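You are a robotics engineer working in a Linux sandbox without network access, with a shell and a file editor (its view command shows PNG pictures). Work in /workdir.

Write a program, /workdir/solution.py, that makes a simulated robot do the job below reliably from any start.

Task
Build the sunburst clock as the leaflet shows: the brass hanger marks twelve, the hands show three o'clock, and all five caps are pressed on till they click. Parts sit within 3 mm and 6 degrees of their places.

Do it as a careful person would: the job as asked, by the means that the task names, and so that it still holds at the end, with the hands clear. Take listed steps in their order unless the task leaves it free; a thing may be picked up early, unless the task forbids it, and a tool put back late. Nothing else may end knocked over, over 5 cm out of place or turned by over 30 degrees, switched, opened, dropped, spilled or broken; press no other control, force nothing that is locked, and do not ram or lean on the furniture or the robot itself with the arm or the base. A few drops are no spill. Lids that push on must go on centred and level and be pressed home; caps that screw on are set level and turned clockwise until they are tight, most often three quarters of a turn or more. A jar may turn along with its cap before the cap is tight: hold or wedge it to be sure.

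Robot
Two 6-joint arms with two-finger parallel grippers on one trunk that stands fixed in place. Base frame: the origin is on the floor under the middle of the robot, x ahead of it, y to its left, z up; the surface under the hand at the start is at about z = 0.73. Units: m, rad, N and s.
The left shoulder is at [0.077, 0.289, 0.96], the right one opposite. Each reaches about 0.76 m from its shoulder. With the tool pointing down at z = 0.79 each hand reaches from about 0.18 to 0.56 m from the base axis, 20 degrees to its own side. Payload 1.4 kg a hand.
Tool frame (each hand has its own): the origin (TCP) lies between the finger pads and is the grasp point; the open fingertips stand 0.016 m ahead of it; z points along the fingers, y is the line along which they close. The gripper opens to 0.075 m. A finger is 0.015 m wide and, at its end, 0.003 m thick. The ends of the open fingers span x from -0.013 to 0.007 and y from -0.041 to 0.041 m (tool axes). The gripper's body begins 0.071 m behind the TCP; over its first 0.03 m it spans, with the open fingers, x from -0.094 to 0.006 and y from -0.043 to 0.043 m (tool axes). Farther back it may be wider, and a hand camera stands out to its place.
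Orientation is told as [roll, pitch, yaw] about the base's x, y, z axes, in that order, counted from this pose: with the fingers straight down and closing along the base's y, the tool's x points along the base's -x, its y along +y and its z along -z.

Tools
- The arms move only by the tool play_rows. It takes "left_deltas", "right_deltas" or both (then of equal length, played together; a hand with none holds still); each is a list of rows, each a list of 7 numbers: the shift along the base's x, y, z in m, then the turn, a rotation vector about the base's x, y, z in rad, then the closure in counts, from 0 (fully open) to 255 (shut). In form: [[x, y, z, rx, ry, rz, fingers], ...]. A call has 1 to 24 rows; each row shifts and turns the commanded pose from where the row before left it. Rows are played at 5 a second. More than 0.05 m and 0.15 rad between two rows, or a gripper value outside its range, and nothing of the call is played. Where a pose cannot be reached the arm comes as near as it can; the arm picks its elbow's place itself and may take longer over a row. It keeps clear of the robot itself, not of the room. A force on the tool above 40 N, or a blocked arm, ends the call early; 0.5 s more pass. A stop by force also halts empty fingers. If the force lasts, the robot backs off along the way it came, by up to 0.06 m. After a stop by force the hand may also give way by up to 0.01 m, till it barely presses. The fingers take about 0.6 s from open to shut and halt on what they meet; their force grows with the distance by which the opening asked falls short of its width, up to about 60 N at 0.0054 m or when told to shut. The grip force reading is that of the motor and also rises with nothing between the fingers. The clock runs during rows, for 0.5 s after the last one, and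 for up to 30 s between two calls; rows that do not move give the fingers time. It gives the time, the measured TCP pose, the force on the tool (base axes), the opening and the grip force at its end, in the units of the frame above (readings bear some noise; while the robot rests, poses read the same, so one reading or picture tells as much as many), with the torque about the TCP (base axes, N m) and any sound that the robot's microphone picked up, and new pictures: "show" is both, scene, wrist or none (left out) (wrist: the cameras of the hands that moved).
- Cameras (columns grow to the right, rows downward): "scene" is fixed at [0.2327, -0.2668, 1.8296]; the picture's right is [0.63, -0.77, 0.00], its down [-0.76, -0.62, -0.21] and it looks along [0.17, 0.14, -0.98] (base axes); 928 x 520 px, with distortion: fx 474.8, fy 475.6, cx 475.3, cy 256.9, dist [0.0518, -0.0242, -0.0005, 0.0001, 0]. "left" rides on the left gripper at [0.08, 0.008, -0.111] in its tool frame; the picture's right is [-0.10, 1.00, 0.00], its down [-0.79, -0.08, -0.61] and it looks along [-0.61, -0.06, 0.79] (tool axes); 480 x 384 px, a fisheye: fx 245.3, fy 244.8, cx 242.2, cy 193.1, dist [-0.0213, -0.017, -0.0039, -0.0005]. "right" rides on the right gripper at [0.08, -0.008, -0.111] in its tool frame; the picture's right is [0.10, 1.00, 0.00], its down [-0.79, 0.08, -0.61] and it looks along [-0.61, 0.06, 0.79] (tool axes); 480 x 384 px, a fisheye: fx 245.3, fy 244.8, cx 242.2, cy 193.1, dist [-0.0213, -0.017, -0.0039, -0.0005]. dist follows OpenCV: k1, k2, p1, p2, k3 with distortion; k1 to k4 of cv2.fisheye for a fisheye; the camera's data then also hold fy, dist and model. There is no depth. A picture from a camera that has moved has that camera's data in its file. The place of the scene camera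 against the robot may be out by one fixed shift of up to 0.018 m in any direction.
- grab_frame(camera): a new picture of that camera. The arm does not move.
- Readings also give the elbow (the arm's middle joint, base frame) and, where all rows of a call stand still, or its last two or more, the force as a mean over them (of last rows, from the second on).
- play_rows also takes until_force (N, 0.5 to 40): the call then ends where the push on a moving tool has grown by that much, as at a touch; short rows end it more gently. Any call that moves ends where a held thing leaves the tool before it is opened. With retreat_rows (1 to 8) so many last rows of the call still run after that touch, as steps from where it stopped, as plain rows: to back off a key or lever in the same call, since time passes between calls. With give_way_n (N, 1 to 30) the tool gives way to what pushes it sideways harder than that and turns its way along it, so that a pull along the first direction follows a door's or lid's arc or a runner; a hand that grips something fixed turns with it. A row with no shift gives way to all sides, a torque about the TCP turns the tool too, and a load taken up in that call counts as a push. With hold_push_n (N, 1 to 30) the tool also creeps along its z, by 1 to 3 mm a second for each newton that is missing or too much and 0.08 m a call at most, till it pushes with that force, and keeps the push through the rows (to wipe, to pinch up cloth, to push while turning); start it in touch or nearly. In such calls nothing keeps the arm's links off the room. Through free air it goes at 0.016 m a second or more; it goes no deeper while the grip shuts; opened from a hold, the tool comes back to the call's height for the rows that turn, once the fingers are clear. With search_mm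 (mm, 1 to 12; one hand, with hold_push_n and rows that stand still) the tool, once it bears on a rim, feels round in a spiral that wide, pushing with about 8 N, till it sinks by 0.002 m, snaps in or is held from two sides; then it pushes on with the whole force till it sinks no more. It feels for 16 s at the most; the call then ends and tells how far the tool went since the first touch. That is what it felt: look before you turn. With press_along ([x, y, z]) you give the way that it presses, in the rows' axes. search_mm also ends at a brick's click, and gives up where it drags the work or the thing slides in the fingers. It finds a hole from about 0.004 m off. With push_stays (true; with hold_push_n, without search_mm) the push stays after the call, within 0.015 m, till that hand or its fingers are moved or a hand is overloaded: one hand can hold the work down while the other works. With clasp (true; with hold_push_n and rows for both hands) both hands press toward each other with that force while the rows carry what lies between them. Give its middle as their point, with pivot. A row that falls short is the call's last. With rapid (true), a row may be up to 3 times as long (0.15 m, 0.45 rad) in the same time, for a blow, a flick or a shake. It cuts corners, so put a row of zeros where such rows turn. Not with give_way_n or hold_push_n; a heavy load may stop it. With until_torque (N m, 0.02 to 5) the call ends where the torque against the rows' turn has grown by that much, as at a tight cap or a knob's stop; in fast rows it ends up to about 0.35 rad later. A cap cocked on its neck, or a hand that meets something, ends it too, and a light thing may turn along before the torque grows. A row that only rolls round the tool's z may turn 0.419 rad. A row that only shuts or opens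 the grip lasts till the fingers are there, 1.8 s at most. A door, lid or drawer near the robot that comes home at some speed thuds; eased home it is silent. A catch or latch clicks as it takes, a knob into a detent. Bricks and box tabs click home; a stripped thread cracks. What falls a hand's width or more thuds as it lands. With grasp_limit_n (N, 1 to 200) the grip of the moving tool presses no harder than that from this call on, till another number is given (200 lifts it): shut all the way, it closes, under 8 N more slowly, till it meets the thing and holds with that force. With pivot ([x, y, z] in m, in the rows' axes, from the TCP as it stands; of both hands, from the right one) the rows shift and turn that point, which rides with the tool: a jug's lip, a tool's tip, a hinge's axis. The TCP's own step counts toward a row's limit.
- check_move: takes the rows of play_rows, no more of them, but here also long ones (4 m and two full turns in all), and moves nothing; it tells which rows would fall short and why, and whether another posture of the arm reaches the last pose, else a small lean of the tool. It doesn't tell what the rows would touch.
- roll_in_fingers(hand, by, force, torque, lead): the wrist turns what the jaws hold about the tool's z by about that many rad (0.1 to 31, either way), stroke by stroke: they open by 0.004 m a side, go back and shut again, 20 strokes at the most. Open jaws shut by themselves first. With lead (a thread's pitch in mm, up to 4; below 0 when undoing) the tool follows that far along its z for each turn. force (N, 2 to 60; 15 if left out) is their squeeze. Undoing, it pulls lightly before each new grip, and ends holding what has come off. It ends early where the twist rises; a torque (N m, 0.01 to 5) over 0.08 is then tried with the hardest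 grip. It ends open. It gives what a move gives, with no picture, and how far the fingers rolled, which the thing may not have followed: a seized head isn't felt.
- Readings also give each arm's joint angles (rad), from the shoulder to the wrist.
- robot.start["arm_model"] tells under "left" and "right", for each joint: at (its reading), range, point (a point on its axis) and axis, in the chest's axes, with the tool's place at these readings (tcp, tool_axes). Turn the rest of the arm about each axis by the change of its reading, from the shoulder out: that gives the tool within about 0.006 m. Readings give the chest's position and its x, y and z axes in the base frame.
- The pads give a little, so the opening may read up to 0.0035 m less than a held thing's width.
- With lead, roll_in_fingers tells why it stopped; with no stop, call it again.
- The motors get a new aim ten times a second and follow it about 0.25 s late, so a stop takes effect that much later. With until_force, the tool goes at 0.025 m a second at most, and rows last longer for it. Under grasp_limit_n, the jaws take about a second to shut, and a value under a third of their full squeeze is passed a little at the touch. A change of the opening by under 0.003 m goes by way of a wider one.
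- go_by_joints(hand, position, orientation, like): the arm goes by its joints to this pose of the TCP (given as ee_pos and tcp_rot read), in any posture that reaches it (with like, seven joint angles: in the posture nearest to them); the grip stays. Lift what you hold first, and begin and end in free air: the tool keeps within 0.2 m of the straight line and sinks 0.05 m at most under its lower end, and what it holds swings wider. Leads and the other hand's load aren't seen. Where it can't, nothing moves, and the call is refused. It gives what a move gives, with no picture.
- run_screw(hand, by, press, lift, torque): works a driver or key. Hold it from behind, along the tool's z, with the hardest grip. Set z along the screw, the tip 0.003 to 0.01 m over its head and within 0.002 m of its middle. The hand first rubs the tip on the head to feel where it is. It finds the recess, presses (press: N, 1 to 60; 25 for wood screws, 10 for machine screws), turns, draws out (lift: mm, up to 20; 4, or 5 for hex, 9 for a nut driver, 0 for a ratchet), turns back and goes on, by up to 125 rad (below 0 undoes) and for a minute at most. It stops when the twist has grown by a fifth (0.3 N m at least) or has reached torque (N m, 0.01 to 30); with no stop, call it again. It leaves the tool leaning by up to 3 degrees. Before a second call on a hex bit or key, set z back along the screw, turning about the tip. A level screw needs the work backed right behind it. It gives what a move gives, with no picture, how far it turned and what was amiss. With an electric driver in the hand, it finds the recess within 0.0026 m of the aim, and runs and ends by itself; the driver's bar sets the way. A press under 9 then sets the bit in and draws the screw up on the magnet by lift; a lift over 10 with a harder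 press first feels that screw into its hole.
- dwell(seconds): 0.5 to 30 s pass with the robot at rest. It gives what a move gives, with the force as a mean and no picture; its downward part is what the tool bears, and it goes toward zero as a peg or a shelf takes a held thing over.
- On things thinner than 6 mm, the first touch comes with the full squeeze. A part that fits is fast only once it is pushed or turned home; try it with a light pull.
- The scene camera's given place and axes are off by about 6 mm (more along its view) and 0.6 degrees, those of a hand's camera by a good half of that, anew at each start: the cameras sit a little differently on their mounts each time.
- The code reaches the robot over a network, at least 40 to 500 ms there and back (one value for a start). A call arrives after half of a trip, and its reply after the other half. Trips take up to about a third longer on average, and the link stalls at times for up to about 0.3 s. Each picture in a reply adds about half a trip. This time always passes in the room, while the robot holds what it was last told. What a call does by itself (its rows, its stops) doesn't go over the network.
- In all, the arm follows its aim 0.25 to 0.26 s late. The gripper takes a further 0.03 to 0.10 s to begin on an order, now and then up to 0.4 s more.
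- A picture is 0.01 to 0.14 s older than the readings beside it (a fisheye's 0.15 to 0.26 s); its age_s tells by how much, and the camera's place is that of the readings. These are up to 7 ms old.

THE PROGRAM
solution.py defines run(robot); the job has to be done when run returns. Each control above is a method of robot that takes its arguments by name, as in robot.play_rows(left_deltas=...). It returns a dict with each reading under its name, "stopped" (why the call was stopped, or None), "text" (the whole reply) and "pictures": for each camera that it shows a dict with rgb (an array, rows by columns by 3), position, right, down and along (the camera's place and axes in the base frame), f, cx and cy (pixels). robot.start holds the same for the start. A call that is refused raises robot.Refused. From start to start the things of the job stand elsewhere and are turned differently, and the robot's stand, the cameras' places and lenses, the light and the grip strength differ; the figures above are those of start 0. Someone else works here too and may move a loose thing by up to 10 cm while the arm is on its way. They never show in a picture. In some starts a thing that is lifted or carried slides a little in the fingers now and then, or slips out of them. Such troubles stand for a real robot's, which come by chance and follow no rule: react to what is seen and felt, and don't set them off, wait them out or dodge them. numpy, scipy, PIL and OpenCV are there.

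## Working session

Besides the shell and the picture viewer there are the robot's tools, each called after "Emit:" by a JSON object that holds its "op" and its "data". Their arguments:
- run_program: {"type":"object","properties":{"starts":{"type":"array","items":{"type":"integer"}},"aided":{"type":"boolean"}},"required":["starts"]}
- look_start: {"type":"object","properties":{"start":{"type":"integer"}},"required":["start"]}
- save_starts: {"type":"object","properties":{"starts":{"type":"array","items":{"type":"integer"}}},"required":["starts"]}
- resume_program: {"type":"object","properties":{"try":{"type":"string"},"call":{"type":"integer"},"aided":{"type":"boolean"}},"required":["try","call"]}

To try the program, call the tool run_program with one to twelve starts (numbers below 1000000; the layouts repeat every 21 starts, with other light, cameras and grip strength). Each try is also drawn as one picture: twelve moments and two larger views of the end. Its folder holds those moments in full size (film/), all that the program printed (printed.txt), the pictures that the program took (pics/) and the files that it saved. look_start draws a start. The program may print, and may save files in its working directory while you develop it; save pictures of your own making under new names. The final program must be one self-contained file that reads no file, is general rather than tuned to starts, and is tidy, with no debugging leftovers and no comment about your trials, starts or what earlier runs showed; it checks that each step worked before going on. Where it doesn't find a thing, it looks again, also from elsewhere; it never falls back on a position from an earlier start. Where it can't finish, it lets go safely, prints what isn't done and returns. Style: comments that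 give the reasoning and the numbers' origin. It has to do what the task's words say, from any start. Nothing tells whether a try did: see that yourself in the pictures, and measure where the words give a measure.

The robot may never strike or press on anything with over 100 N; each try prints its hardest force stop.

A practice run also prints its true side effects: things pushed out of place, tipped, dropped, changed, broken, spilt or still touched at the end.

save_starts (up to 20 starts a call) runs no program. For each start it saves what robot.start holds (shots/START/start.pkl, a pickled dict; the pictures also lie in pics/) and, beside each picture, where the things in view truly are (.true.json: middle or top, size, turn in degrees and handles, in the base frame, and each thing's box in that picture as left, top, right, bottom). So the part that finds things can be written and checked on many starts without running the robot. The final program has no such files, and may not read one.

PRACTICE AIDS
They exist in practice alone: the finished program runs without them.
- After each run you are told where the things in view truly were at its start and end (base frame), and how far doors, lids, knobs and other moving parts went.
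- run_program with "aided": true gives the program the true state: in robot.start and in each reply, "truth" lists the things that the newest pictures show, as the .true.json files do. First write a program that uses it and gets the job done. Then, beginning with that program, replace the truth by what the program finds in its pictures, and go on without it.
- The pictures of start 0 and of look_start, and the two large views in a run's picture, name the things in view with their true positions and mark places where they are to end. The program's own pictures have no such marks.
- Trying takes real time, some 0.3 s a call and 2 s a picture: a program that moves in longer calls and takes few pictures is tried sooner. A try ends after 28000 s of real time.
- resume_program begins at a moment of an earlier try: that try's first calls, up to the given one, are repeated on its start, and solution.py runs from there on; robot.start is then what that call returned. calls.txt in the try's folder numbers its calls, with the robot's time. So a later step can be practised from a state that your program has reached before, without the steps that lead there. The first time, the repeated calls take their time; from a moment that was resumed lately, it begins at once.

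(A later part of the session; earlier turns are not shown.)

```bash
cd /workdir; sed -n 1,280p src/80_job.py
```

```text
# ---------------------------------------------------------------- the job

# Places to look from, about each shoulder: azimuth towards the other arm, radius, height over the table, lean, roll, tilt.
SURVEY = {"right": [(22, 0.36, 0.19, 12, 0, 0), (25, 0.40, 0.17, 12, 60, 0), (42, 0.44, 0.17, 15, 80, 0), (40, 0.27, 0.17, 0, 25, 0),
                    (5, 0.24, 0.17, -5, 0, 0), (-30, 0.24, 0.17, -5, 0, 0), (-62, 0.26, 0.17, 0, -25, 0), (-62, 0.45, 0.17, 15, -70, 0),
                    (-42, 0.49, 0.16, 22, -60, 0), (-20, 0.50, 0.15, 25, -50, 0), (-12, 0.50, 0.15, 25, 50, 0),
                    (8, 0.50, 0.15, 25, 60, 0), (25, 0.44, 0.13, 10, -50, 15)],
          "left": [(40, 0.38, 0.19, 15, 0, 0), (50, 0.42, 0.17, 15, 45, 0), (52, 0.46, 0.15, 20, -30, -12), (30, 0.50, 0.15, 25, -50, 0),
                   (18, 0.50, 0.15, 25, 55, 0), (-5, 0.47, 0.17, 20, 55, 0), (-5, 0.27, 0.17, 0, 0, 0), (30, 0.24, 0.17, -5, 0, 0)]}
PARKED = (-35, 0.28, 0.2, 0, 0, 0)

# A part's place on the clock; `pin` is how far its pin or the arbor reaches above its underside there.
Goal = namedtuple("Goal", "name pose pin")


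def leaflet_steps(clock):
    """The kinds in the leaflet's order, each with its places."""
    def on_pins(hours, seat, top):
        return [Goal(f"at {hour or 12}", clock @ hour_frame(hour) @ shift(PIN_CIRCLE, 0, seat), top - seat) for hour in hours]

    def on_arbor(hour, seat):
        return [Goal("on the arbor", clock @ hour_frame(hour) @ shift(z=seat * MM), ARBOR_TOP - seat * MM)]

    return [(PADAUK, on_pins((0, 3, 6, 9), FLOOR, TALL_PIN)), (MAPLE, on_pins((1, 4, 7, 10), FLOOR, SHORT_PIN)),
            (WALNUT, on_pins((2, 5, 8, 11), FLOOR, SHORT_PIN)), (CAP, on_pins((0, 3, 6, 9), FLOOR + WEDGE_THICK, TALL_PIN)),
            (ROSETTE, on_arbor(0, 34)), (HOUR_HAND, on_arbor(3, 44)), (MINUTE_HAND, on_arbor(0, 53)), (CAP, on_arbor(0, 62))]


def about_shoulder(arm, azimuth, radius, height, lean, roll, tilt):
    inward = DEG if arm.side == "right" else -DEG
    return shift(*arm.chain.root[:2]) @ rz(azimuth * inward) @ shift(radius, 0, TABLE + height) \
        @ ry(-lean * DEG) @ rx(tilt * inward) @ rz(roll * inward) @ DOWN


class Load:
    """A part in the fingers: its pose in the tool's frame as it was gripped, and as it was last seen."""

    def __init__(self, part, in_hand, width, fine):
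        self.part, self.kind, self.width, self.fine = part, part.kind, width, fine
        self.gripped = self.in_hand = in_hand

    def tool_for(self, pose):
        return pose @ inverse(self.in_hand)


Plan = namedtuple("Plan", "cost part arm grasp width opening fine direct")


class Builder:
    """Surveys the table and then fits part after part. The right arm fits, since the base stands before it;
    a part that it can't take in a grasp that suits the clock is first laid out afresh by either arm."""

    def __init__(self, robot):
        self.arms = [Arm(robot, "right"), Arm(robot, "left")]
        self.fitter, self.active = self.arms[0], None
        self.world = self.load = None
        self.tables = {kind: grasp_table(kind) for upright in KINDS for kind in upright.postures}
        self.last_place = np.zeros(3)

    # ------------------------------------------------------------ looking

    def survey(self):
        """Calibrates each arm on the board and the base, and maps the table from the same pictures."""
        board, views = None, []
        for arm in self.arms:
            arm.regain_command()
        for arm, other in (self.arms, self.arms[::-1]):
            other.follow(np.linspace(other.q, other.joints(about_shoulder(other, *PARKED)), 30), speed=0.2)
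            own = []
            for place in SURVEY[arm.side]:
                arm.follow(np.linspace(arm.q, arm.chain.joints(about_shoulder(arm, *place)), 30), speed=0.2)
                own.append(arm.photograph())
            calibration = arm.calibration
            calibration.learn_mount(own[:7])
            for view in own:
                view.mask_gripper(calibration.mount)
            board = rough_calibration(calibration, own, board)
            self.world = self.world or World(board)
            for _ in range(2):
                calibration.covariance = calibration.basis @ calibration.basis.T
                fits = [calibration.learn(view, self.world.landmarks, board, [(self.world.landmarks, board)]) for view in own]
            trace("calibrated", arm.side, calibration.errors[3:9] / DEG, np.array([fit.support if fit else 0 for fit in fits]))  #DBG
            arm.white = self.world.white(own)
            for view in own:
                view.white = arm.white
            views += own
            self.active = arm
        self.world.learn_surroundings(views)
        self.world.search(views, 0.35)

    def look(self, arm):
        """Takes a picture, places the arm by the board and the base in it, and measures how the load sits in the fingers."""
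        view, world, load = arm.photograph(), self.world, self.load
        held = [(load.kind.shape, arm.pose @ load.in_hand)] if load else []
        fit = arm.calibration.learn(view, world.landmarks, world.board, world.blockers(arm.pose[:3, 3]) + held)
        before = arm.pose  #DBG
        arm.correction = view.pose @ inverse(arm.calibration.tool(view.q) @ arm.calibration.mount)
        trace("    look", fit and round(fit.support, 2), fit and fit.count, difference(arm.correction @ before, before) * SC)  #DBG
        known = len(world.parts)
        world.forget_moved(view, held)
        if load:
            self.measure_load(arm, view)
        elif len(world.parts) < known:
            world.search([view], 0.55)
        return view

    def measure_load(self, arm, view):
        load, tool = self.load, arm.pose
        axes = np.kron(np.eye(2), tool[:3, :3])

        def fit_from(in_hand, scale):
            # The pads fix a part across their faces far better than along them.
            prior = axes @ spread(np.array([1.5, 0.7, 1]) * MM * scale, np.array([1.2, 2.5, 1.5]) * DEG * scale) @ axes.T
            return fit_edges(view, load.kind.shape, tool @ in_hand, prior)

        fits = [fit_from(load.gripped, 1)]
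        if fits[0].support < 0.6:
            # The part has slid, swung between the pads, or turned until its sides lie on them.
            upward = inverse(load.gripped)[:3, :3].T[:, 2]
            turns = [(0, 0, 0)] + [(0, a, 0) for a in (-20, -10, 10, 20)] + [upward * a for a in (-36, -24, -12, 12, 24, 36)]
            starts = [load.in_hand]
            starts += [TIP @ nudge(np.eye(4), np.r_[0, 0, 0, turn] * DEG) @ inverse(TIP) @ load.gripped for turn in turns]
            fits += [fit_from(start, 2) for start in starts]
        fit = max(fits, key=lambda fit: fit.support + 0.06 * (fit is fits[0]))
        trace("    load", fits[0].support, fit.support, fit.count, difference(inverse(tool) @ fit.pose, load.gripped) * SC)  #DBG
        snap(view, "load", [(load.kind.shape, fit.pose, ()), (self.world.landmarks, self.world.board, self.world.blockers(tool[:3, 3]) + [(load.kind.shape, fit.pose)])], fit.pose[:3, 3])  #DBG
        if fit.support > 0.35:
            load.in_hand = inverse(tool) @ fit.pose
            if fit is not fits[0]:
                load.gripped = load.in_hand

    def find(self, kind):
        """Looks for a missing part, first from where its last place is best seen."""
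        places = [(arm, about_shoulder(arm, *place)) for arm in self.arms for place in SURVEY[arm.side]]

        def remoteness(item):
            camera = item[1] @ item[0].calibration.mount
            return norm(hit_level(camera[:3, 3], camera[:3, 2] - 0.4 * camera[:3, 1], BOARD_TOP) - self.last_place)

        places.sort(key=remoteness)
        views = []
        for arm, place in places[:3] + sorted(places[3:], key=lambda item: item[0] is not places[2][0]):
            self.travel(arm, place)
            views.append(self.look(arm))
            self.world.search(views[-1:], 0.55)
            if self.loose(kind):
                return
        self.world.search(views, 0.35)
        if not self.loose(kind):
            raise Trouble(f"no loose {kind.name} is to be seen")

    def loose(self, kind):
        return [part for part in self.world.parts if part.kind.upright is kind and not part.fitted]

    # ------------------------------------------------------------ going from place to place

    def travel(self, arm, target):
        """Up, across and down, no higher than needed: a part that slips then has no long way to fall."""
        if self.active is not arm:
            self.park(self.active)
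            self.active = arm
        arm.regain_command()
        arm.correction = np.eye(4)
        obstacles, start = Obstacles(self.world.heights()), arm.pose
        carried = apply(self.load.in_hand, self.load.kind.tops[::4] * (1, 1, 0)) if self.load else TIP[None, :3, 3]
        for z in TABLE + np.arange(0.03, 0.25, 0.008):
            ends = np.array([arm.raised(start, z), arm.raised(target, z)])
            poses = arm.calibration.tool(np.linspace(*arm.joints(ends), 60))
            swing = arm.joints(shift(z=np.linspace(*ends[:, 2, 3], 60) - poses[:, 2, 3]) @ poses)
            swing[:, 2] = np.maximum(swing[:, 2], 0.1)
            poses = arm.calibration.tool(swing)
            points = apply(poses, carried)
            # In motion the arm may hang 1 cm below its path.
            if min(obstacles.room(poses, arm.width, obstacles.far).min(), (points[..., 2] - obstacles.far[cells(points)]).min()) > 0.011:
                break
        paths = [arm.line(start, ends[0]), swing, arm.line(ends[1], target)]
        arm.follow(*[path for path in paths if abs(path[-1] - path[0]).max() > 0.003], speed=0.13 if self.load else 0.18)

    def park(self, arm):
        self.travel(arm, about_shoulder(arm, *PARKED))

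    def rise(self, arm, by):
        arm.move(arm.raised(arm.pose, arm.pose[2, 3] + by))

    # ------------------------------------------------------------ choosing

    def fit_costs(self, kind, goals, in_hand, width, obstacles):
        """For each way of holding a part, the costs of its goals, and of each pose that looks the same there."""
        return np.stack([place_costs(self.fitter, shift(z=7 * MM * (kind in WEDGES)) @ turned(kind, goal.pose), in_hand, width,
                                     obstacles, goal.pin + 6 * MM) for goal in goals], 1)

    def grasp_values(self, kind, goals):
        """What remains to be paid after each grasp of a kind, if the part goes on at once."""
        table = self.tables[kind]
        values = np.where(table.fine, 0.0, np.inf)
        if kind is kind.upright and goals:
            obstacles = Obstacles(self.world.heights([part for part in self.world.parts if not part.fitted]))
            values[table.fine] = self.fit_costs(kind, goals, inverse(table.pose[table.fine]), table.width[table.fine], obstacles).min((1, 2))
        return values

    def plan(self, part, goals, without=(), pose=None):
        """The cheapest way to take a part: straight to a goal, or to lay it out afresh, which costs 4 more."""
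        table, obstacles = self.tables[part.kind], Obstacles(self.world.heights([part, *without]))
        values, plans = self.grasp_values(part.kind, goals), []
        upright, pose = part.kind is part.kind.upright, part.pose if pose is None else pose
        for arm in self.arms:
            if norm(part.middle[:2] - arm.chain.root[:2]) > 0.8:
                continue
            costs, openings = pick_costs(arm, turned(part.kind, pose), table, obstacles)
            grasps = turned(part.kind, np.eye(4)) @ table.pose[:, None]
            for other, grasp in part.tried:
                step = difference(grasps, grasp)
                costs += 1.5 * (other is arm) * np.exp(-norm(step[..., 3:]) / 0.25)
            onward = values + (0 if upright else 4) if goals and (arm is self.fitter or not upright) else np.inf + values
            aside = (4 if upright else 8) + 3 * part.moves
            costs += np.minimum(onward, aside)[:, None] + 0.3 * (arm is not self.active)
            n, k = np.unravel_index(costs.argmin(), costs.shape)
            plans.append(Plan(costs[n, k], part, arm, grasps[n, k], table.width[n], openings[n, k], table.fine[n],
                              upright and onward[n] < aside))
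        return min(plans, key=lambda plan: plan.cost, default=Plan(np.inf, part, *[None] * 6))

    def advance(self, kind, goals):
        """One move towards fitting a part of a kind; a goal that is reached leaves the list."""
        if not self.loose(kind):
            self.find(kind)
        plans = [self.plan(part, goals) for part in self.loose(kind)]
        plan = min(plans, key=lambda plan: plan.cost + 6 * max(0, 0.5 - plan.part.quality))
        if np.isinf(plan.cost):
            return self.set_free(max(self.loose(kind), key=lambda part: part.quality - 0.3 * part.moves), goals)
        if self.pick(plan):
            if not (plan.direct and self.fit(goals)):
                self.lay_out(plan.arm, goals)

    def set_free(self, part, goals):
        """A part that no grasp fits is either hemmed in by a neighbour, which is moved, or out of reach and is drawn nearer."""
        for other in self.world.parts:
            if other is not part and not other.fitted and norm(other.middle - part.middle) < 0.11 \
                    and np.isfinite(self.plan(part, goals, [other]).cost):
                plan = self.plan(other, [])
                if np.isfinite(plan.cost):
                    return self.pick(plan) and self.lay_out(plan.arm, [])
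        self.drag(part, goals)

    # ------------------------------------------------------------ handling

    def confirm(self, arm, part):
        """Looks at a part from just above it. True if it lies as it was thought to."""
        view = self.look(arm)
        seen = self.world.relocate(part, view)
        step = difference(seen.pose, part.pose)
        trace("   seen", seen.kind.name, seen.quality, step * SC)  #DBG
        snap(view, "seen", [(seen.kind.shape, seen.pose, ())], part.middle)  #DBG
        self.last_place = part.middle
        if seen.quality < 0.42 or part not in self.world.parts:
            self.world.parts = [other for other in self.world.parts if other is not part]
            self.world.search([view], 0.55)
            return False
        same = seen.kind is part.kind and norm(seen.middle - part.middle) < 6 * MM and norm(step[3:]) < 7 * DEG
        part.kind, part.pose, part.quality = seen.kind, seen.pose, seen.quality
        return same

    def pick(self, plan):
        arm, part = plan.arm, plan.part
        trace("PICK", part.kind.name, part.middle * 1e3, arm.side, "cost", plan.cost, "direct" * int(plan.direct), "fine" * int(plan.fine), "lean", 180 - slope(plan.grasp) / DEG, "turn", wrap(np.arctan2(plan.grasp[0, 1], plan.grasp[1, 1]), np.pi) / DEG, "w", plan.width * 1e3, plan.opening * 1e3)  #DBG
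        above = shift(z=part.kind.height + 8 * MM - (plan.grasp @ TIP)[2, 3])
        self.travel(arm, above @ part.pose @ plan.grasp)
        arm.open(plan.opening)
        if not self.confirm(arm, part):
            return False
        part.tried.append((arm, plan.grasp))
        target = part.pose @ plan.grasp
        arm.settle(shift(z=-5 * MM) @ above @ target, 1.5 * MM, 10 * MM, 2)
        arm.move(target, 0.04)
        arm.settle(target, 1.5 * MM, 0.7 * MM if plan.fine and part.kind in WEDGES else 1.2 * MM, 3)
        arm.grip(40 if part.kind is CAP else 20)
        in_hand = inverse(arm.pose) @ part.pose
        in_hand[1, 3] = inverse(plan.grasp)[1, 3]
        trace("   gripped", arm.width * 1e3, arm.miss(target) * 1e3)  #DBG
```

```bash
cd /workdir; sed -n 281,530p src/80_job.py
```

```text
        if arm.width < 0.5 * plan.width:
            raise Trouble(f"the fingers missed the {part.kind.name}")
        if part.kind in HANDS:
            paint(self.world.fixed, prism(circle(13 * MM, 12), -BLOCK, 0), part.pose)
        self.world.parts.remove(part)
        self.load = Load(part, in_hand, plan.width, plan.fine)
        self.rise(arm, 18 * MM)
        self.look(arm)
        if arm.width < 0.4 * plan.width:
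            raise Trouble(f"the {part.kind.name} was left behind")
        return True

    def release(self, arm, kind, pose):
        """Lets go of the load, which is then taken to lie at a pose."""
        part, width = self.load.part, max(self.load.width, arm.width + 2 * MM)
        arm.move(arm.pose)
        arm.open(width + 8 * MM)
        part.kind, part.pose, part.tried, self.load = kind, pose, [], None
        self.world.parts.append(part)
        self.rise(arm, 28 * MM)
        return part

    def lay_out(self, arm, goals):
        """Puts the load down on a free, level spot from which the next grasp is easy; a cap is turned towards upright."""
        load, world = self.load, self.world
        kind, rest, result = load.kind, np.eye(4), np.eye(4)
        if load.fine and kind is not kind.upright:
            # Tipped by 70 degrees a cap falls the rest of a quarter turn by itself.
            rest = tipped(load.in_hand)
            corners = apply(rest, kind.corners)
            rest = shift(*-corners[:, :2].mean(0), -corners[:, 2].min()) @ rest
            crown = rest[:3, :3] @ kind.crown
            kind, result = CAP if crown[2] > 0.7 else LYING_CAP, rz(np.arctan2(crown[1], crown[0]))
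        heights = world.heights()
        uneven = (heights > world.ground) | ~world.in_play | (world.base_distance < 0.13) | (abs(world.board_depth) < CELL)
        room = cv2.distanceTransform((~uneven).astype(np.uint8), cv2.DIST_L2, 3) * CELL
        spots = np.c_[MAP[::8, ::8].reshape(-1, 2), world.ground[::8, ::8].ravel()][room[::8, ::8].ravel() > 0.02]
        spots = spots[np.all([abs(norm(spots[:, :2] - one.chain.root[:2]) - 0.42) < 0.16 for one in (arm, self.fitter)], 0)]
        frames = shift(*spots.T)[:, None] @ rz(np.arange(0, 360, 30) * DEG)
        lying = frames @ result @ shift(*-kind.middle)
        spare = room[cells(apply(lying, kind.tops[::6]))].min(-1)
        costs = np.where(spare > 5 * MM, 0.02 / (spare + 1e-6), np.inf) + 2 * norm(spots - arm.pose[:3, 3])[:, None] \
            + 0.5 * (spots[:, 2:] < BOARD_TOP)
        poses, obstacles, ok = frames @ rest @ shift(*-load.kind.middle), Obstacles(heights), np.isfinite(costs)
        costs[ok] += place_costs(arm, poses[ok], load.in_hand[None], load.width, obstacles, 20 * MM)[0]
        table, values = self.tables[kind], self.grasp_values(kind, goals)
        onward, ok = np.full(costs.shape, 10.0), np.isfinite(costs)
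        useful = np.isfinite(values)
        onward[ok] = (effort(self.fitter, lying[ok][:, None] @ table.pose[useful], 15 * MM) + (table.cost + values)[useful]).min(1, initial=10)
        costs += onward.min(1, keepdims=True) if kind.is_round else onward
        if not np.isfinite(costs.min(initial=np.inf)):
            raise Trouble(f"there is no room to put down the {kind.name}")
        best = np.unravel_index(costs.argmin(), costs.shape)
        trace("LAY", kind.name, spots[best[0]] * 1e3, "cost", costs[best], "onward", onward[best], "spare", spare[best] * 1e3)  #DBG
        self.travel(arm, load.tool_for(shift(z=20 * MM) @ poses[best]))
        self.look(arm)
        arm.move(load.tool_for(poses[best]), 0.04)
        arm.settle(load.tool_for(poses[best]), 5 * MM, 1.5 * MM, 2)
        lying = shift(*-arm.miss(load.tool_for(poses[best]))[:2]) @ lying[best]
        part = self.release(arm, kind, lying)
        part.moves += kind is load.kind
        self.last_place = part.middle

    def touch(self, arms, part, point, way, force):
        """Presses the shut fingertips on a part and draws them along a way, or returns False where no arm can."""
        obstacles, best = Obstacles(self.world.heights([part])), (np.inf,)
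        for arm in arms:
            tools, costs = touch_poses(arm, point)
            for ends in (shift(z=2 * MM) @ tools, shift(*way[:2], 2 * MM) @ tools):
                costs = costs + effort(arm, ends, 10 * MM) + np.where(obstacles.room(ends, 0.0) > 0, 0, np.inf)
            best = min(best, (costs.min(), arm, tools[costs.argmin()]), key=lambda option: option[0])
        return best

    def drag(self, part, goals):
        """Draws a part by its top to where it can be gripped. The pads hold better on it than it does on the table."""
        heights = cv2.dilate(self.world.heights([part]), disc(2 * MM))
        underside = apply(part.pose, part.kind.tops[::3] * (1, 1, 0))
        nearest = min(self.arms, key=lambda arm: norm(arm.chain.root[:2] - part.middle[:2]))
        inward = unit(nearest.chain.root[:2] - part.middle[:2])
        options = []
        for direction in at_height(circle(1, 16), 0):
            steps = np.arange(1, 14) * 5 * MM
            points = underside + steps[:, None, None] * direction
            # It may slide on over a step that it already rests on, but not up a new one.
            free = np.cumprod((heights[cells(points)] < np.maximum(points[..., 2], heights[cells(underside)].max()) + MM).all(1)) > 0
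            if free[1] and direction[:2] @ inward > -0.1:
                way = steps[free][-1] * direction
                options.append((min(self.plan(part, goals, pose=shift(*way) @ part.pose).cost, 20) - 30 * way[:2] @ inward, way))
        for _, way in sorted(options, key=lambda option: option[0]):
            for nearer in (3 * MM, 10 * MM, 17 * MM):
                point = apply(part.pose, np.r_[part.kind.middle + nearer * inward @ part.pose[:2, :2], part.kind.height])
                cost, *how = self.touch(self.arms, part, point, way, 0)
                if np.isfinite(cost):
                    trace("DRAG", part.kind.name, part.middle * 1e3, way * 1e3, nearer, cost)  #DBG
                    return self.press(*how, part, 7, way)
        part.moves += 1
        raise Trouble(f"the {part.kind.name} is out of reach")

    def press(self, arm, tool, part, force, way=None):
        on_part = inverse(part.pose) @ tool
        self.travel(arm, shift(z=12 * MM) @ tool)
        arm.grip(20)
        if not part.fitted and not self.confirm(arm, part):
            return
        tool = part.pose @ on_part
        arm.settle(shift(z=5 * MM) @ tool, 1.5 * MM, 3 * MM, 2)
        arm.move(tool, 0.03)
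        arm.move(arm.pose, force=(0, 0, -force))
        if way is not None:
            # Wood slides on the table at about two thirds of the load.
            pull, start = force * (0.6 * unit(way) - (0, 0, 1)), arm.pose
            arm.move(start, force=pull * (0.5, 0.5, 1))
            arm.move(shift(*way) @ start, 0.03, pull)
            trace("   dragged", (arm.pose - start)[:3, 3] * 1e3)  #DBG
            part.pose = shift(*(arm.pose - start)[:2, 3]) @ part.pose
        arm.move(arm.pose)
        self.rise(arm, 25 * MM)
        if way is not None:
            self.confirm(arm, part)

    # ------------------------------------------------------------ fitting

    def bring(self, pose, across, up, tries=4):
        return self.fitter.settle(self.load.tool_for(pose), across, up, tries)

    def height_over(self, pose):
        return (inverse(pose) @ self.fitter.pose @ self.load.in_hand)[2, 3]

    def fit(self, goals):
        """Sets the load on its pin and lets go. False if it is held in a way that suits no goal."""
        arm, load, world = self.fitter, self.load, self.world
        costs = self.fit_costs(load.kind, goals, load.in_hand[None], load.width, Obstacles(world.heights()))[0]
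        costs += 0.15 * norm(difference(np.array([load.tool_for(turned(load.kind, goal.pose)) for goal in goals]), arm.pose)[..., 3:])
        if np.isinf(costs.min()):
            return False
        g, k = np.unravel_index(costs.argmin(), costs.shape)
        goal, seat = goals[g], turned(load.kind, goals[g].pose)[k]
        trace("FIT", load.kind.name, goal.name, costs.min())  #DBG
        self.last_place = seat[:3, 3]
        sides = [np.sign(apply(inverse(seat), part.middle)[1]) for part in world.parts
                 if part.fitted and load.kind in WEDGES and norm(part.pose[:3, 3] - seat[:3, 3]) < 0.05]
        # Beside or between its neighbours a wedge comes down further out, where there is room, and slides in above its pin.
        entry = seat @ shift(8 * MM, -1.5 * MM * sum(sides), WEDGE_THICK) if sides else seat @ shift(z=goal.pin)
        self.travel(arm, load.tool_for(shift(z=6 * MM) @ entry))
        for attempt, aside in enumerate(np.vstack([np.zeros((2, 2)), circle(1.2 * MM, 5), circle(2.2 * MM, 7)])):
            if attempt % 2 == 0:
                self.look(arm)
            if sides and self.height_over(seat) > WEDGE_THICK - 2 * MM and not self.enter_slot(seat, entry, goal.pin):
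                continue
            aim = seat @ shift(*aside)
            self.bring(aim @ shift(z=goal.pin + 2 * MM), 0.7 * MM, 1.3 * MM)
            arm.move(load.tool_for(aim @ shift(z=goal.pin - 4.5 * MM)), 0.02)
            sunk = goal.pin - self.height_over(seat)
            trace("   try", aside * 1e3, "sunk", sunk * 1e3, arm.miss(load.tool_for(aim)) * 1e3, arm.reply["right_ft_force"])  #DBG
            if sunk > (1.0 if sides else 2) * MM:
                break
            arm.move(load.tool_for(aim @ shift(z=goal.pin + 2.5 * MM)), 0.03)
        else:
            self.rise(arm, 20 * MM)
            load.part.moves -= 1
            return False
        if not sides:
            arm.move(load.tool_for(aim), 0.04)
            trace("   down", self.height_over(seat) * 1e3)  #DBG
        if load.kind is CAP:
            for force in (8, 15, 22, 30):
                arm.heard = ""
                arm.move(arm.pose, force=(0, 0, -force))
                trace("   pressed", force, self.height_over(seat) * 1e3, arm.miss(load.tool_for(aim)) * 1e3, arm.reply["right_ft_force"], "click" in arm.heard)  #DBG
                if "click" in arm.heard:
                    break
        part = self.release(arm, load.kind, seat)
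        if self.check_seat(part, goal):
            goals.pop(g)
        return True

    def enter_slot(self, seat, entry, pin):
        """Lowers a wedge to between its neighbours' tops and its pin's top, and slides it over the pin."""
        arm, load = self.fitter, self.load
        low = entry @ shift(z=pin + 3 * MM - WEDGE_THICK)
        self.bring(entry @ shift(z=2.5 * MM), 1.2 * MM, 2 * MM)
        arm.move(load.tool_for(low), 0.03)
        self.bring(low, 3 * MM, 1.2 * MM, 1)
        trace("   slot", self.height_over(seat) * 1e3, arm.miss(load.tool_for(low)) * 1e3)  #DBG
        if self.height_over(seat) > WEDGE_THICK - 1.5 * MM:
            self.rise(arm, 6 * MM)
            return False
        arm.move(load.tool_for(seat @ shift(z=pin + 2.5 * MM)), 0.02)
        self.look(arm)
        return True

    def check_seat(self, part, goal):
        """Whether a part that was let go lies at its goal rather than on top of its pin or its neighbours."""
        world, seat = self.world, part.pose
        view = self.look(self.fitter)
        prior = spread([1.0 * MM] * 3, [0.7 * DEG] * 2, 1e-4 if part.kind.is_round else 2.5 * DEG)
        fit = fit_edges(view, part.kind.shape, seat, prior, world.blockers(seat[:3, 3], [part]))
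        perched = world.locate(part.kind, seat, view, 2.5 * MM, [part])
        step = difference(fit.pose, seat)
        trace("   seat", fit.support, step * SC, "tint", world.tinted(part.kind, fit.pose, view), "perched", perched.quality, difference(perched.pose, seat) * SC)  #DBG
        snap(view, "seat", [(part.kind.shape, fit.pose, ())], part.middle)  #DBG
        part.fitted = fit.support > 0.4 and fit.support > perched.quality - 0.02 and norm(step[:3]) < 2.5 * MM
        part.pose = fit.pose if part.fitted else perched.pose
        return part.fitted

    # ------------------------------------------------------------ all of it

    def recover(self):
        """After trouble: lets go of what is held, at the ground if it is in the air, and gets clear."""
        arm, load, self.load = self.active, self.load, None
        if load and arm.width > 0.4 * load.width:
            corners = apply(arm.pose @ load.in_hand, load.kind.tops * (1, 1, 0))
            arm.move(shift(z=-(corners[:, 2] - self.world.heights()[cells(corners)]).min().clip(0)) @ arm.pose)
        if load:
            self.last_place = arm.pose[:3, 3]
        arm.open(max(arm.width + 10 * MM, 30 * MM))
        self.rise(arm, 35 * MM)
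        arm.regain_command()
        self.world.search([self.look(arm)], 0.55)

    def build(self):
        self.survey()
        self.steps = leaflet_steps(self.world.clock)
        for kind, goals in self.steps:
            for _ in range(8 * len(goals) + 8):
                if not goals:
                    break
                try:
                    self.advance(kind, goals)
                except Trouble as trouble:
                    print(trouble)
                    trace("TROUBLE", trouble)  #DBG
                    self.recover()
            if goals:
                break
        self.park(self.active)
        for kind, goals in self.steps:
            for goal in goals:
                print("Not done:", kind.name, goal.name)


def run(robot):
    Builder(robot).build()
```

```bash
cd /workdir; cat src/50_world.py
```

```text
# ---------------------------------------------------------------- the table top as a map

CELL = 2 * MM
MAP_CORNER = np.array([0.12, -0.88])
MAP = np.stack(np.mgrid[:380, :660], -1) * CELL + MAP_CORNER  # the middle of each cell


def cells(points):
    index = np.clip(((points[..., :2] - MAP_CORNER) / CELL + 0.5).astype(int), 0, np.array(MAP.shape[:2]) - 1)
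    return index[..., 0], index[..., 1]


def window(points, margin):
    """The part of the map round some points."""
    low, high = cells(points.min(0) - margin), cells(points.max(0) + margin)
    return slice(low[0], high[0] + 1), slice(low[1], high[1] + 1)


def disc(radius):
    return cv2.getStructuringElement(cv2.MORPH_ELLIPSE, (2 * round(radius / CELL) + 1,) * 2)


def paint(heights, shape, pose):
    """Raises a map of heights to the top of a shape."""
    area = window(apply(pose, np.vstack(shape.solids)), CELL)
    top = shape.moved(pose).top(MAP[area].reshape(-1, 2))
    heights[area] = np.maximum(heights[area], top.reshape(heights[area].shape))


def resting_poses(kind, pose, heights):
    """How a part can lie near a place: on the facet of the ground's hull that is under its middle.

    Close to a step the middle may be on either side, so the facets 8 mm round it count as well.
    """
    level = shift(*pose[:2, 3]) @ rz(heading(pose))
    ground = np.c_[kind.footprint, heights[cells(apply(level, at_height(kind.footprint, 0)))]]
    planes = ConvexHull(np.vstack([ground, np.r_[kind.middle, 0]])).equations
    planes = planes[planes[:, 2] > 0.5]
    poses = []
    for point in kind.middle + np.vstack([(0, 0), circle(min(8 * MM, kind.radius / 3), 6)]) if len(planes) else []:
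        z = -(planes[:, :2] @ point + planes[:, 3]) / planes[:, 2]
        normal, along = planes[z.argmin(), :3], np.cross((0, 1, 0), planes[z.argmin(), :3])
        tilted = shift(*point, z.min())
        tilted[:3, :3] = np.c_[unit(along), np.cross(normal, unit(along)), normal]
        tilted = level @ tilted @ shift(*-point)
        if all(norm(tilted[:3, 2] - other[:3, 2]) > 3 * DEG for other in poses):
            poses.append(tilted)
    return poses


# ---------------------------------------------------------------- finding things

# Tints and their spread, as those of the kinds; shadows spread the brightness.
SURROUNDINGS = {"board": ((0, 0, -0.1), (0.035, 0.03, 0.3)), "table": ((0.17, -0.19, 0.08), (0.03, 0.035, 0.2)),
                "base": ((0.24, -0.30, 0), (0.04, 0.05, 0.3)), "paper": ((0.06, -0.03, 0.2), (0.035, 0.04, 0.2)),
                "gleam": ((0.2, -0.75, 0.1), (0.05, 0.12, 0.25))}


def likeness(colours):
    """For colours relative to the board's, the probability of each kind's tint and of each of the surroundings."""
    level = np.log(np.maximum(colours, 0) + 0.03).astype(np.float32)
    tint = np.stack([level[..., 0] - level[..., 1], level[..., 2] - level[..., 1], level[..., 1] - 0.03])
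    density = {}
    for name, (mean, sigma) in {**SURROUNDINGS, **{kind: kind.tint for kind in KINDS if kind is not MINUTE_HAND}}.items():
        distance = sum(((part - m) / s) ** 2 for part, m, s in zip(tint, mean, sigma))
        density[name] = (1 + distance / 6) ** -4.5 * float(1e-4 / np.prod(sigma))
    total = sum(density.values()) + 2e-4
    density[MINUTE_HAND] = density[HOUR_HAND]
    density[CAP] = density[CAP] + density.pop("gleam")
    return {name: value / total for name, value in density.items()}


def mosaic(views, heights):
    """The colours on a surface as seen from above, each cell mostly from the view that is nearest and steepest."""
    colours, total = np.zeros(MAP.shape[:2] + (3,), np.float32), np.full(MAP.shape[:2], 1e-9, np.float32)
    for view in views:
        area = window(view.pose[None, :3, 3], 0.42)
        points = np.dstack([MAP[area], heights[area]])
        sight, pixels = view.pose[:3, 3] - points, view.project(points)
        steepness = sight[..., 2] / norm(sight)
        weight = view.shows(pixels) * (steepness > 0.45) * steepness ** 8 / norm(sight) ** 4
        colours[area] += weight[..., None] * view.colours(pixels) / view.white
        total[area] += weight
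    return colours / total[..., None], total > 1e-6


def match_outline(kind, share, allowed, least=0.27):
    """Level poses at which a map of a kind's likeness is high inside the kind's outline and low just outside."""
    hints = (cv2.blur(share, (3, 3) if kind.radius < 0.02 else (5, 5)) > least) & allowed
    count, labels = cv2.connectedComponents(cv2.dilate(hints.astype(np.uint8), disc(8 * MM)))
    half = int(kind.radius / CELL) + 5
    turns = [0.0] if kind.is_round else np.arange(0, 360, 10) * DEG
    templates = []
    for turn in turns:
        inside = np.zeros((2 * half + 1,) * 2, np.float32)
        inside[tuple(((kind.footprint - kind.middle) @ rz(turn)[:2, :2].T / CELL + half).round().astype(int).T)] = 1
        ring = cv2.dilate(inside, disc(8 * MM)) - cv2.dilate(inside, disc(2 * MM))
        templates.append(inside / inside.sum() - ring / ring.sum())
    found = []
    for label in range(1, count):
        blob = labels == label
        if (hints & blob).sum() * CELL ** 2 < 0.2 * len(kind.footprint) * (1.5 * MM) ** 2:
            continue
        area = window(MAP[blob], kind.radius / 2)
        scores = np.array([cv2.filter2D(share[area], -1, template, borderType=cv2.BORDER_REPLICATE)
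                           for template in templates]) * (blob & allowed)[area]
        while scores.max() > least:
            turn, i, j = np.unravel_index(scores.argmax(), scores.shape)
            found.append((scores.max(), shift(*MAP[area][i, j]) @ rz(turns[turn]) @ shift(*-kind.middle)))
            scores[:, norm(MAP[area] - MAP[area][i, j]) < max(0.55 * kind.radius, 11 * MM)] = 0
    return found


def outline_of(mask, smallest):
    """The convex hull of the largest patch of a mask, once everything thinner than `smallest` is gone."""
    opened = cv2.morphologyEx(mask.astype(np.uint8), cv2.MORPH_OPEN, disc(smallest / 2))
    count, labels, sizes, _ = cv2.connectedComponentsWithStats(cv2.dilate(opened, disc(smallest)))
    hull = np.zeros(mask.shape, np.uint8)
    if count > 1:
        patch = (labels == 1 + sizes[1:, cv2.CC_STAT_AREA].argmax()) * opened
        cv2.fillConvexPoly(hull, cv2.convexHull(cv2.findNonZero(patch)), 1)
    return hull > 0


# The upturned cap's model has faint inner edges, so it scores lower where it is right; a lying one is rare.
POSTURE_BONUS = {CAP: 0.13, UPTURNED_CAP: 0.19, LYING_CAP: 0.0}


class Part:
    def __init__(self, kind, pose, quality=1.0):
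        self.kind, self.pose, self.quality = kind, pose, quality
        self.fitted, self.moves, self.tried = False, 0, []

    @property
    def middle(self):
        return apply(self.pose, np.r_[self.kind.middle, self.kind.height / 2])

    def overlap(self, other):
        """The share of this part's volume that another part claims too."""
        inner = apply(inverse(other.pose) @ self.pose, self.kind.tops[::3] * (1, 1, 0.5))
        return ((other.kind.shape.top(inner[:, :2]) > inner[:, 2]) & (inner[:, 2] > -MM)).mean()


class World:
    """What is known of the table top: the fixed things as a map of heights, and the parts."""

    def __init__(self, board):
        self.board = self.clock = board
        self.parts = []
        local = apply(inverse(board), at_height(MAP.reshape(-1, 2), 0)).reshape(MAP.shape[:2] + (3,))
        self.board_depth, self.base_distance = board_depth(local), norm(local[..., :2])
        self.ground = np.where(self.board_depth > 0, BOARD_TOP, TABLE)
        for radius, height in ((BASE_RADIUS, RIM_TOP), (101.1 * MM, FLOOR)):
            self.ground[self.base_distance < radius] = BOARD_TOP + height
        self.fixed, self.in_play = self.ground.copy(), np.ones(MAP.shape[:2], bool)
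        self.landmarks = board_shape() + base_shape()

    def white(self, views):
        """The board's colour as one camera sees it; all tints are relative to it."""
        colours, seen = mosaic(views, self.ground)
        return np.median(colours[seen & (self.board_depth > 0.01) & (self.base_distance > 0.14)], 0)

    def learn_surroundings(self, views):
        """Finds the table's outline, the leaflet, the cloth, and the hanger that marks twelve."""
        colours, seen = mosaic(views, self.ground)
        share = {name: value * seen for name, value in likeness(colours).items()}
        table = outline_of((share["table"] + share[MAPLE] > 0.5) | (self.board_depth > 0), 0.03)
        leaflet = outline_of((share["paper"] > 0.7) & (MAP[..., 0] > self.board[0, 3] + 0.2), 0.012)
        # The cloth has the colour of brass, but is wider than any cap.
        yellow = cv2.morphologyEx((share[CAP] > 0.4).astype(np.uint8), cv2.MORPH_CLOSE, disc(2 * MM))
        cloth = cv2.morphologyEx(cv2.morphologyEx(yellow, cv2.MORPH_OPEN, disc(10 * MM)), cv2.MORPH_CLOSE, disc(0.04)) > 0
        # The leaflet leans back by 32 degrees from its foot; 1.8 is a little steeper. Cleats ring the base.
        self.fixed += np.minimum(1.8 * CELL * np.cumsum(leaflet, 0), 0.26) + 0.01 * leaflet + 0.03 * cloth
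        self.fixed[(self.base_distance > BASE_RADIUS) & (self.base_distance < 0.128)] = BOARD_TOP + 0.011
        turns = np.arange(360) * DEG
        spots = at_height(circle(4 * MM, 8) + (0.122, 0), 0)
        brass = [share[CAP][cells(apply(self.board @ rz(turn), spots))].sum() for turn in turns]
        turn = turns[np.convolve(np.tile(brass, 3), np.hanning(13), "same")[360:720].argmax()]
        # The hanger tells the hour, and the pins tell the angle.
        pins, prior = pins_shape(), spread([0.7 * MM] * 3, [0.1 * DEG] * 2, 3 * DEG)
        fits = [fit_edges(view, pins, self.board @ rz(turn), prior, [(self.landmarks, self.board)]) for view in views]
        best = sorted(fits, key=lambda fit: -fit.support * fit.count)[:5]
        self.clock = self.board @ rz(turn + np.median([heading(inverse(self.board @ rz(turn)) @ fit.pose) for fit in best]))
        self.landmarks += pins.moved(inverse(self.board) @ self.clock)
        for thing in [base_shape()] + [prism(circle(2.5 * MM, 8), FLOOR, SHORT_PIN if hour % 3 else TALL_PIN)
                                       .moved(hour_frame(hour) @ shift(PIN_CIRCLE)) for hour in range(12)]:
            paint(self.fixed, thing, self.clock)
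        hanger = norm(MAP - apply(self.clock, np.array([0.123, 0, 0]))[:2]) < 0.016
        self.in_play = table & ~leaflet & ~cloth & ~hanger & (self.board_depth > -0.3)

    def heights(self, without=()):
        heights = self.fixed.copy()
        for part in self.parts:
            if part not in without:
                paint(heights, part.kind.shape, part.pose)
        return heights

    def blockers(self, point, without=()):
        """What may hide something at a point."""
        return [(part.kind.shape, part.pose) for part in self.parts if part not in without
                and norm(part.middle - point) < 0.14] + [(self.landmarks, self.board)]

    def clearest(self, views, kind, pose):
        """The views, the best for seeing a part first."""
        def worth(view):
            outline = apply(pose, at_height(kind.footprint[::7], kind.height))
            sight = view.pose[:3, 3] - pose[:3, 3]
            return view.shows(view.project(outline)).mean() ** 3 * sight[2] / norm(sight) ** 3
        return sorted(views, key=worth, reverse=True)

    def locate(self, kind, pose, view, sigma, without=()):
        """The part of a kind that lies near a pose, with a quality from 0 to 1: its edges' support, if its tint is right."""
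        ground = self.ground if self.base_distance[cells(pose[:3, 3])] > 0.16 else self.heights(without)
        blockers = self.blockers(pose[:3, 3], without)
        for sigma in (sigma, 1.5 * MM):
            prior = spread([sigma] * 2, 1.2 * MM, [1.5 * DEG] * 2, 1e-4 if kind.is_round else sigma / kind.radius)
            poses = resting_poses(kind, pose, ground)
            poses += [shift(z=BLOCK) @ lying for lying in poses if kind in HANDS]
            fit = max((fit_edges(view, kind.shape, lying, prior, blockers) for lying in poses),
                      key=lambda fit: fit.support, default=Fit(pose, prior, 0.0, 0))
            pose = fit.pose
        return Part(kind, pose, fit.support * min(1.0, (self.tinted(kind, pose, view) or 0) / 0.5))

    def relocate(self, part, view):
        """A known part as a close view shows it. Its place is searched more widely, and a cap is tried in every posture."""
        centre = shift(*part.middle[:2], part.pose[2, 3])
        found = [self.locate(part.kind, part.pose, view, 2.5 * MM, [part])]
        if 0.15 < found[0].quality < 0.62:
            found += [self.locate(part.kind, shift(*step) @ part.pose, view, 2.5 * MM, [part]) for step in circle(5 * MM, 5)]
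        best = max(found, key=lambda seen: seen.quality)
        if part.kind.upright is CAP and best.quality > 0.4:
            centre[:2, 3] = best.middle[:2]
            others = [(kind, turn) for kind in CAP.postures for turn in ([0] if kind.is_round else np.arange(8) * np.pi / 4)]
            found = [self.locate(kind, centre @ rz(turn), view, 1.5 * MM, [part]) for kind, turn in others]
            trace("   postures", best.middle * 1e3, np.array([best.quality * 100] + [seen.quality * 100 for seen in found]))  #DBG
            best = max([best] + found, key=lambda seen: seen.quality + max(POSTURE_BONUS[seen.kind], 0.2 * (seen.kind is part.kind is LYING_CAP)))
        return best

    def forget_moved(self, view, blockers):
        """Drops the loose parts whose places are plainly empty in a view."""
        eye = view.pose[:3, 3]
        for part in [part for part in self.parts if not part.fitted]:
            sight = eye - part.middle
            if norm(sight) < 0.3 and sight[2] > 0.6 * norm(sight) and part.kind.upright is not CAP:
                share = self.tinted(part.kind, part.pose, view, 0.9)
                hidden = any(shape.hides(apply(inverse(place), eye), apply(inverse(place), part.middle[None]))[0]
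                             for shape, place in blockers + self.blockers(part.middle, [part]))
                if share is not None and share < 0.15 and not hidden:
                    trace("   gone", part.kind.name, part.middle * 1e3)  #DBG
                    self.parts.remove(part)

    def tinted(self, kind, pose, view, least=0.4):
        """The share of a part's top that has the right tint, or None if too little of it is in the picture."""
        pixels = view.project(apply(pose, kind.tops[::3]))
        shown = view.shows(pixels)
        if shown.mean() < least:
            return None
        share = likeness(view.colours(pixels[shown]) / view.white)
        # In bright light maple is as pale as table or paper.
        return (share[kind.upright] + (share["table"] + share["paper"]) * (kind is MAPLE)).mean()

    def missing(self, kind):
        return kind.count - sum(part.kind.upright is kind for part in self.parts)

    def search(self, views, least):
        """Adds the parts that aren't known yet, as far as these views show them with the least quality."""
        surface = self.ground.copy()
        for part in self.parts:
            if part.fitted:
                paint(surface, part.kind.shape, part.pose)
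        colours, seen = mosaic(views, surface + 0.01)
        share = likeness(colours)
        # Maple is told from the table by being brighter than its surroundings.
        brighter = cv2.morphologyEx(np.log(np.maximum(colours[..., 2], 0.03)), cv2.MORPH_TOPHAT, disc(24 * MM))
        share[MAPLE] = (share[MAPLE] + share["table"] + share["paper"]) * np.clip(brighter / 0.25 - 0.2, 0, 1)
        # Highlights and reflections eat into a cap's brass.
        share[CAP] = np.maximum(share[CAP], 0.7 * cv2.dilate(share[CAP], disc(2 * MM)))
        found = []
        for kind in filter(self.missing, KINDS):
            taken = np.zeros(surface.shape)
            for part in self.parts:
                if part.kind.tint is kind.tint:
                    paint(taken, part.kind.shape, part.pose)
            open_ground = seen & self.in_play & (cv2.dilate(taken, disc(2 * MM)) == 0)
            matches = match_outline(kind, share[kind].astype(np.float32), open_ground)
            for _, pose in sorted(matches, key=lambda match: -match[0])[:self.missing(kind) + 4]:
                trace("   match", kind.name, pose[:2, 3] * 1e3, _)  #DBG
                pose[2, 3] = surface[cells(pose[:3, 3])]
                parts = [self.relocate(Part(kind, pose), view) for view in self.clearest(views, kind, pose)[:2]]
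                parts[0].quality = np.mean([part.quality for part in parts])
                found.append(parts[0])
        for part in sorted(found, key=lambda part: -part.quality):
            clash = max((max(part.overlap(other), other.overlap(part)) for other in self.parts
                         if norm(other.middle - part.middle) < 0.1), default=0)
            trace("   found", part.kind.name, part.middle * 1e3, round(part.quality, 2), round(clash, 2))  #DBG
            if part.quality > least and clash < 0.3 and self.missing(part.kind.upright):
                self.parts.append(part)
```

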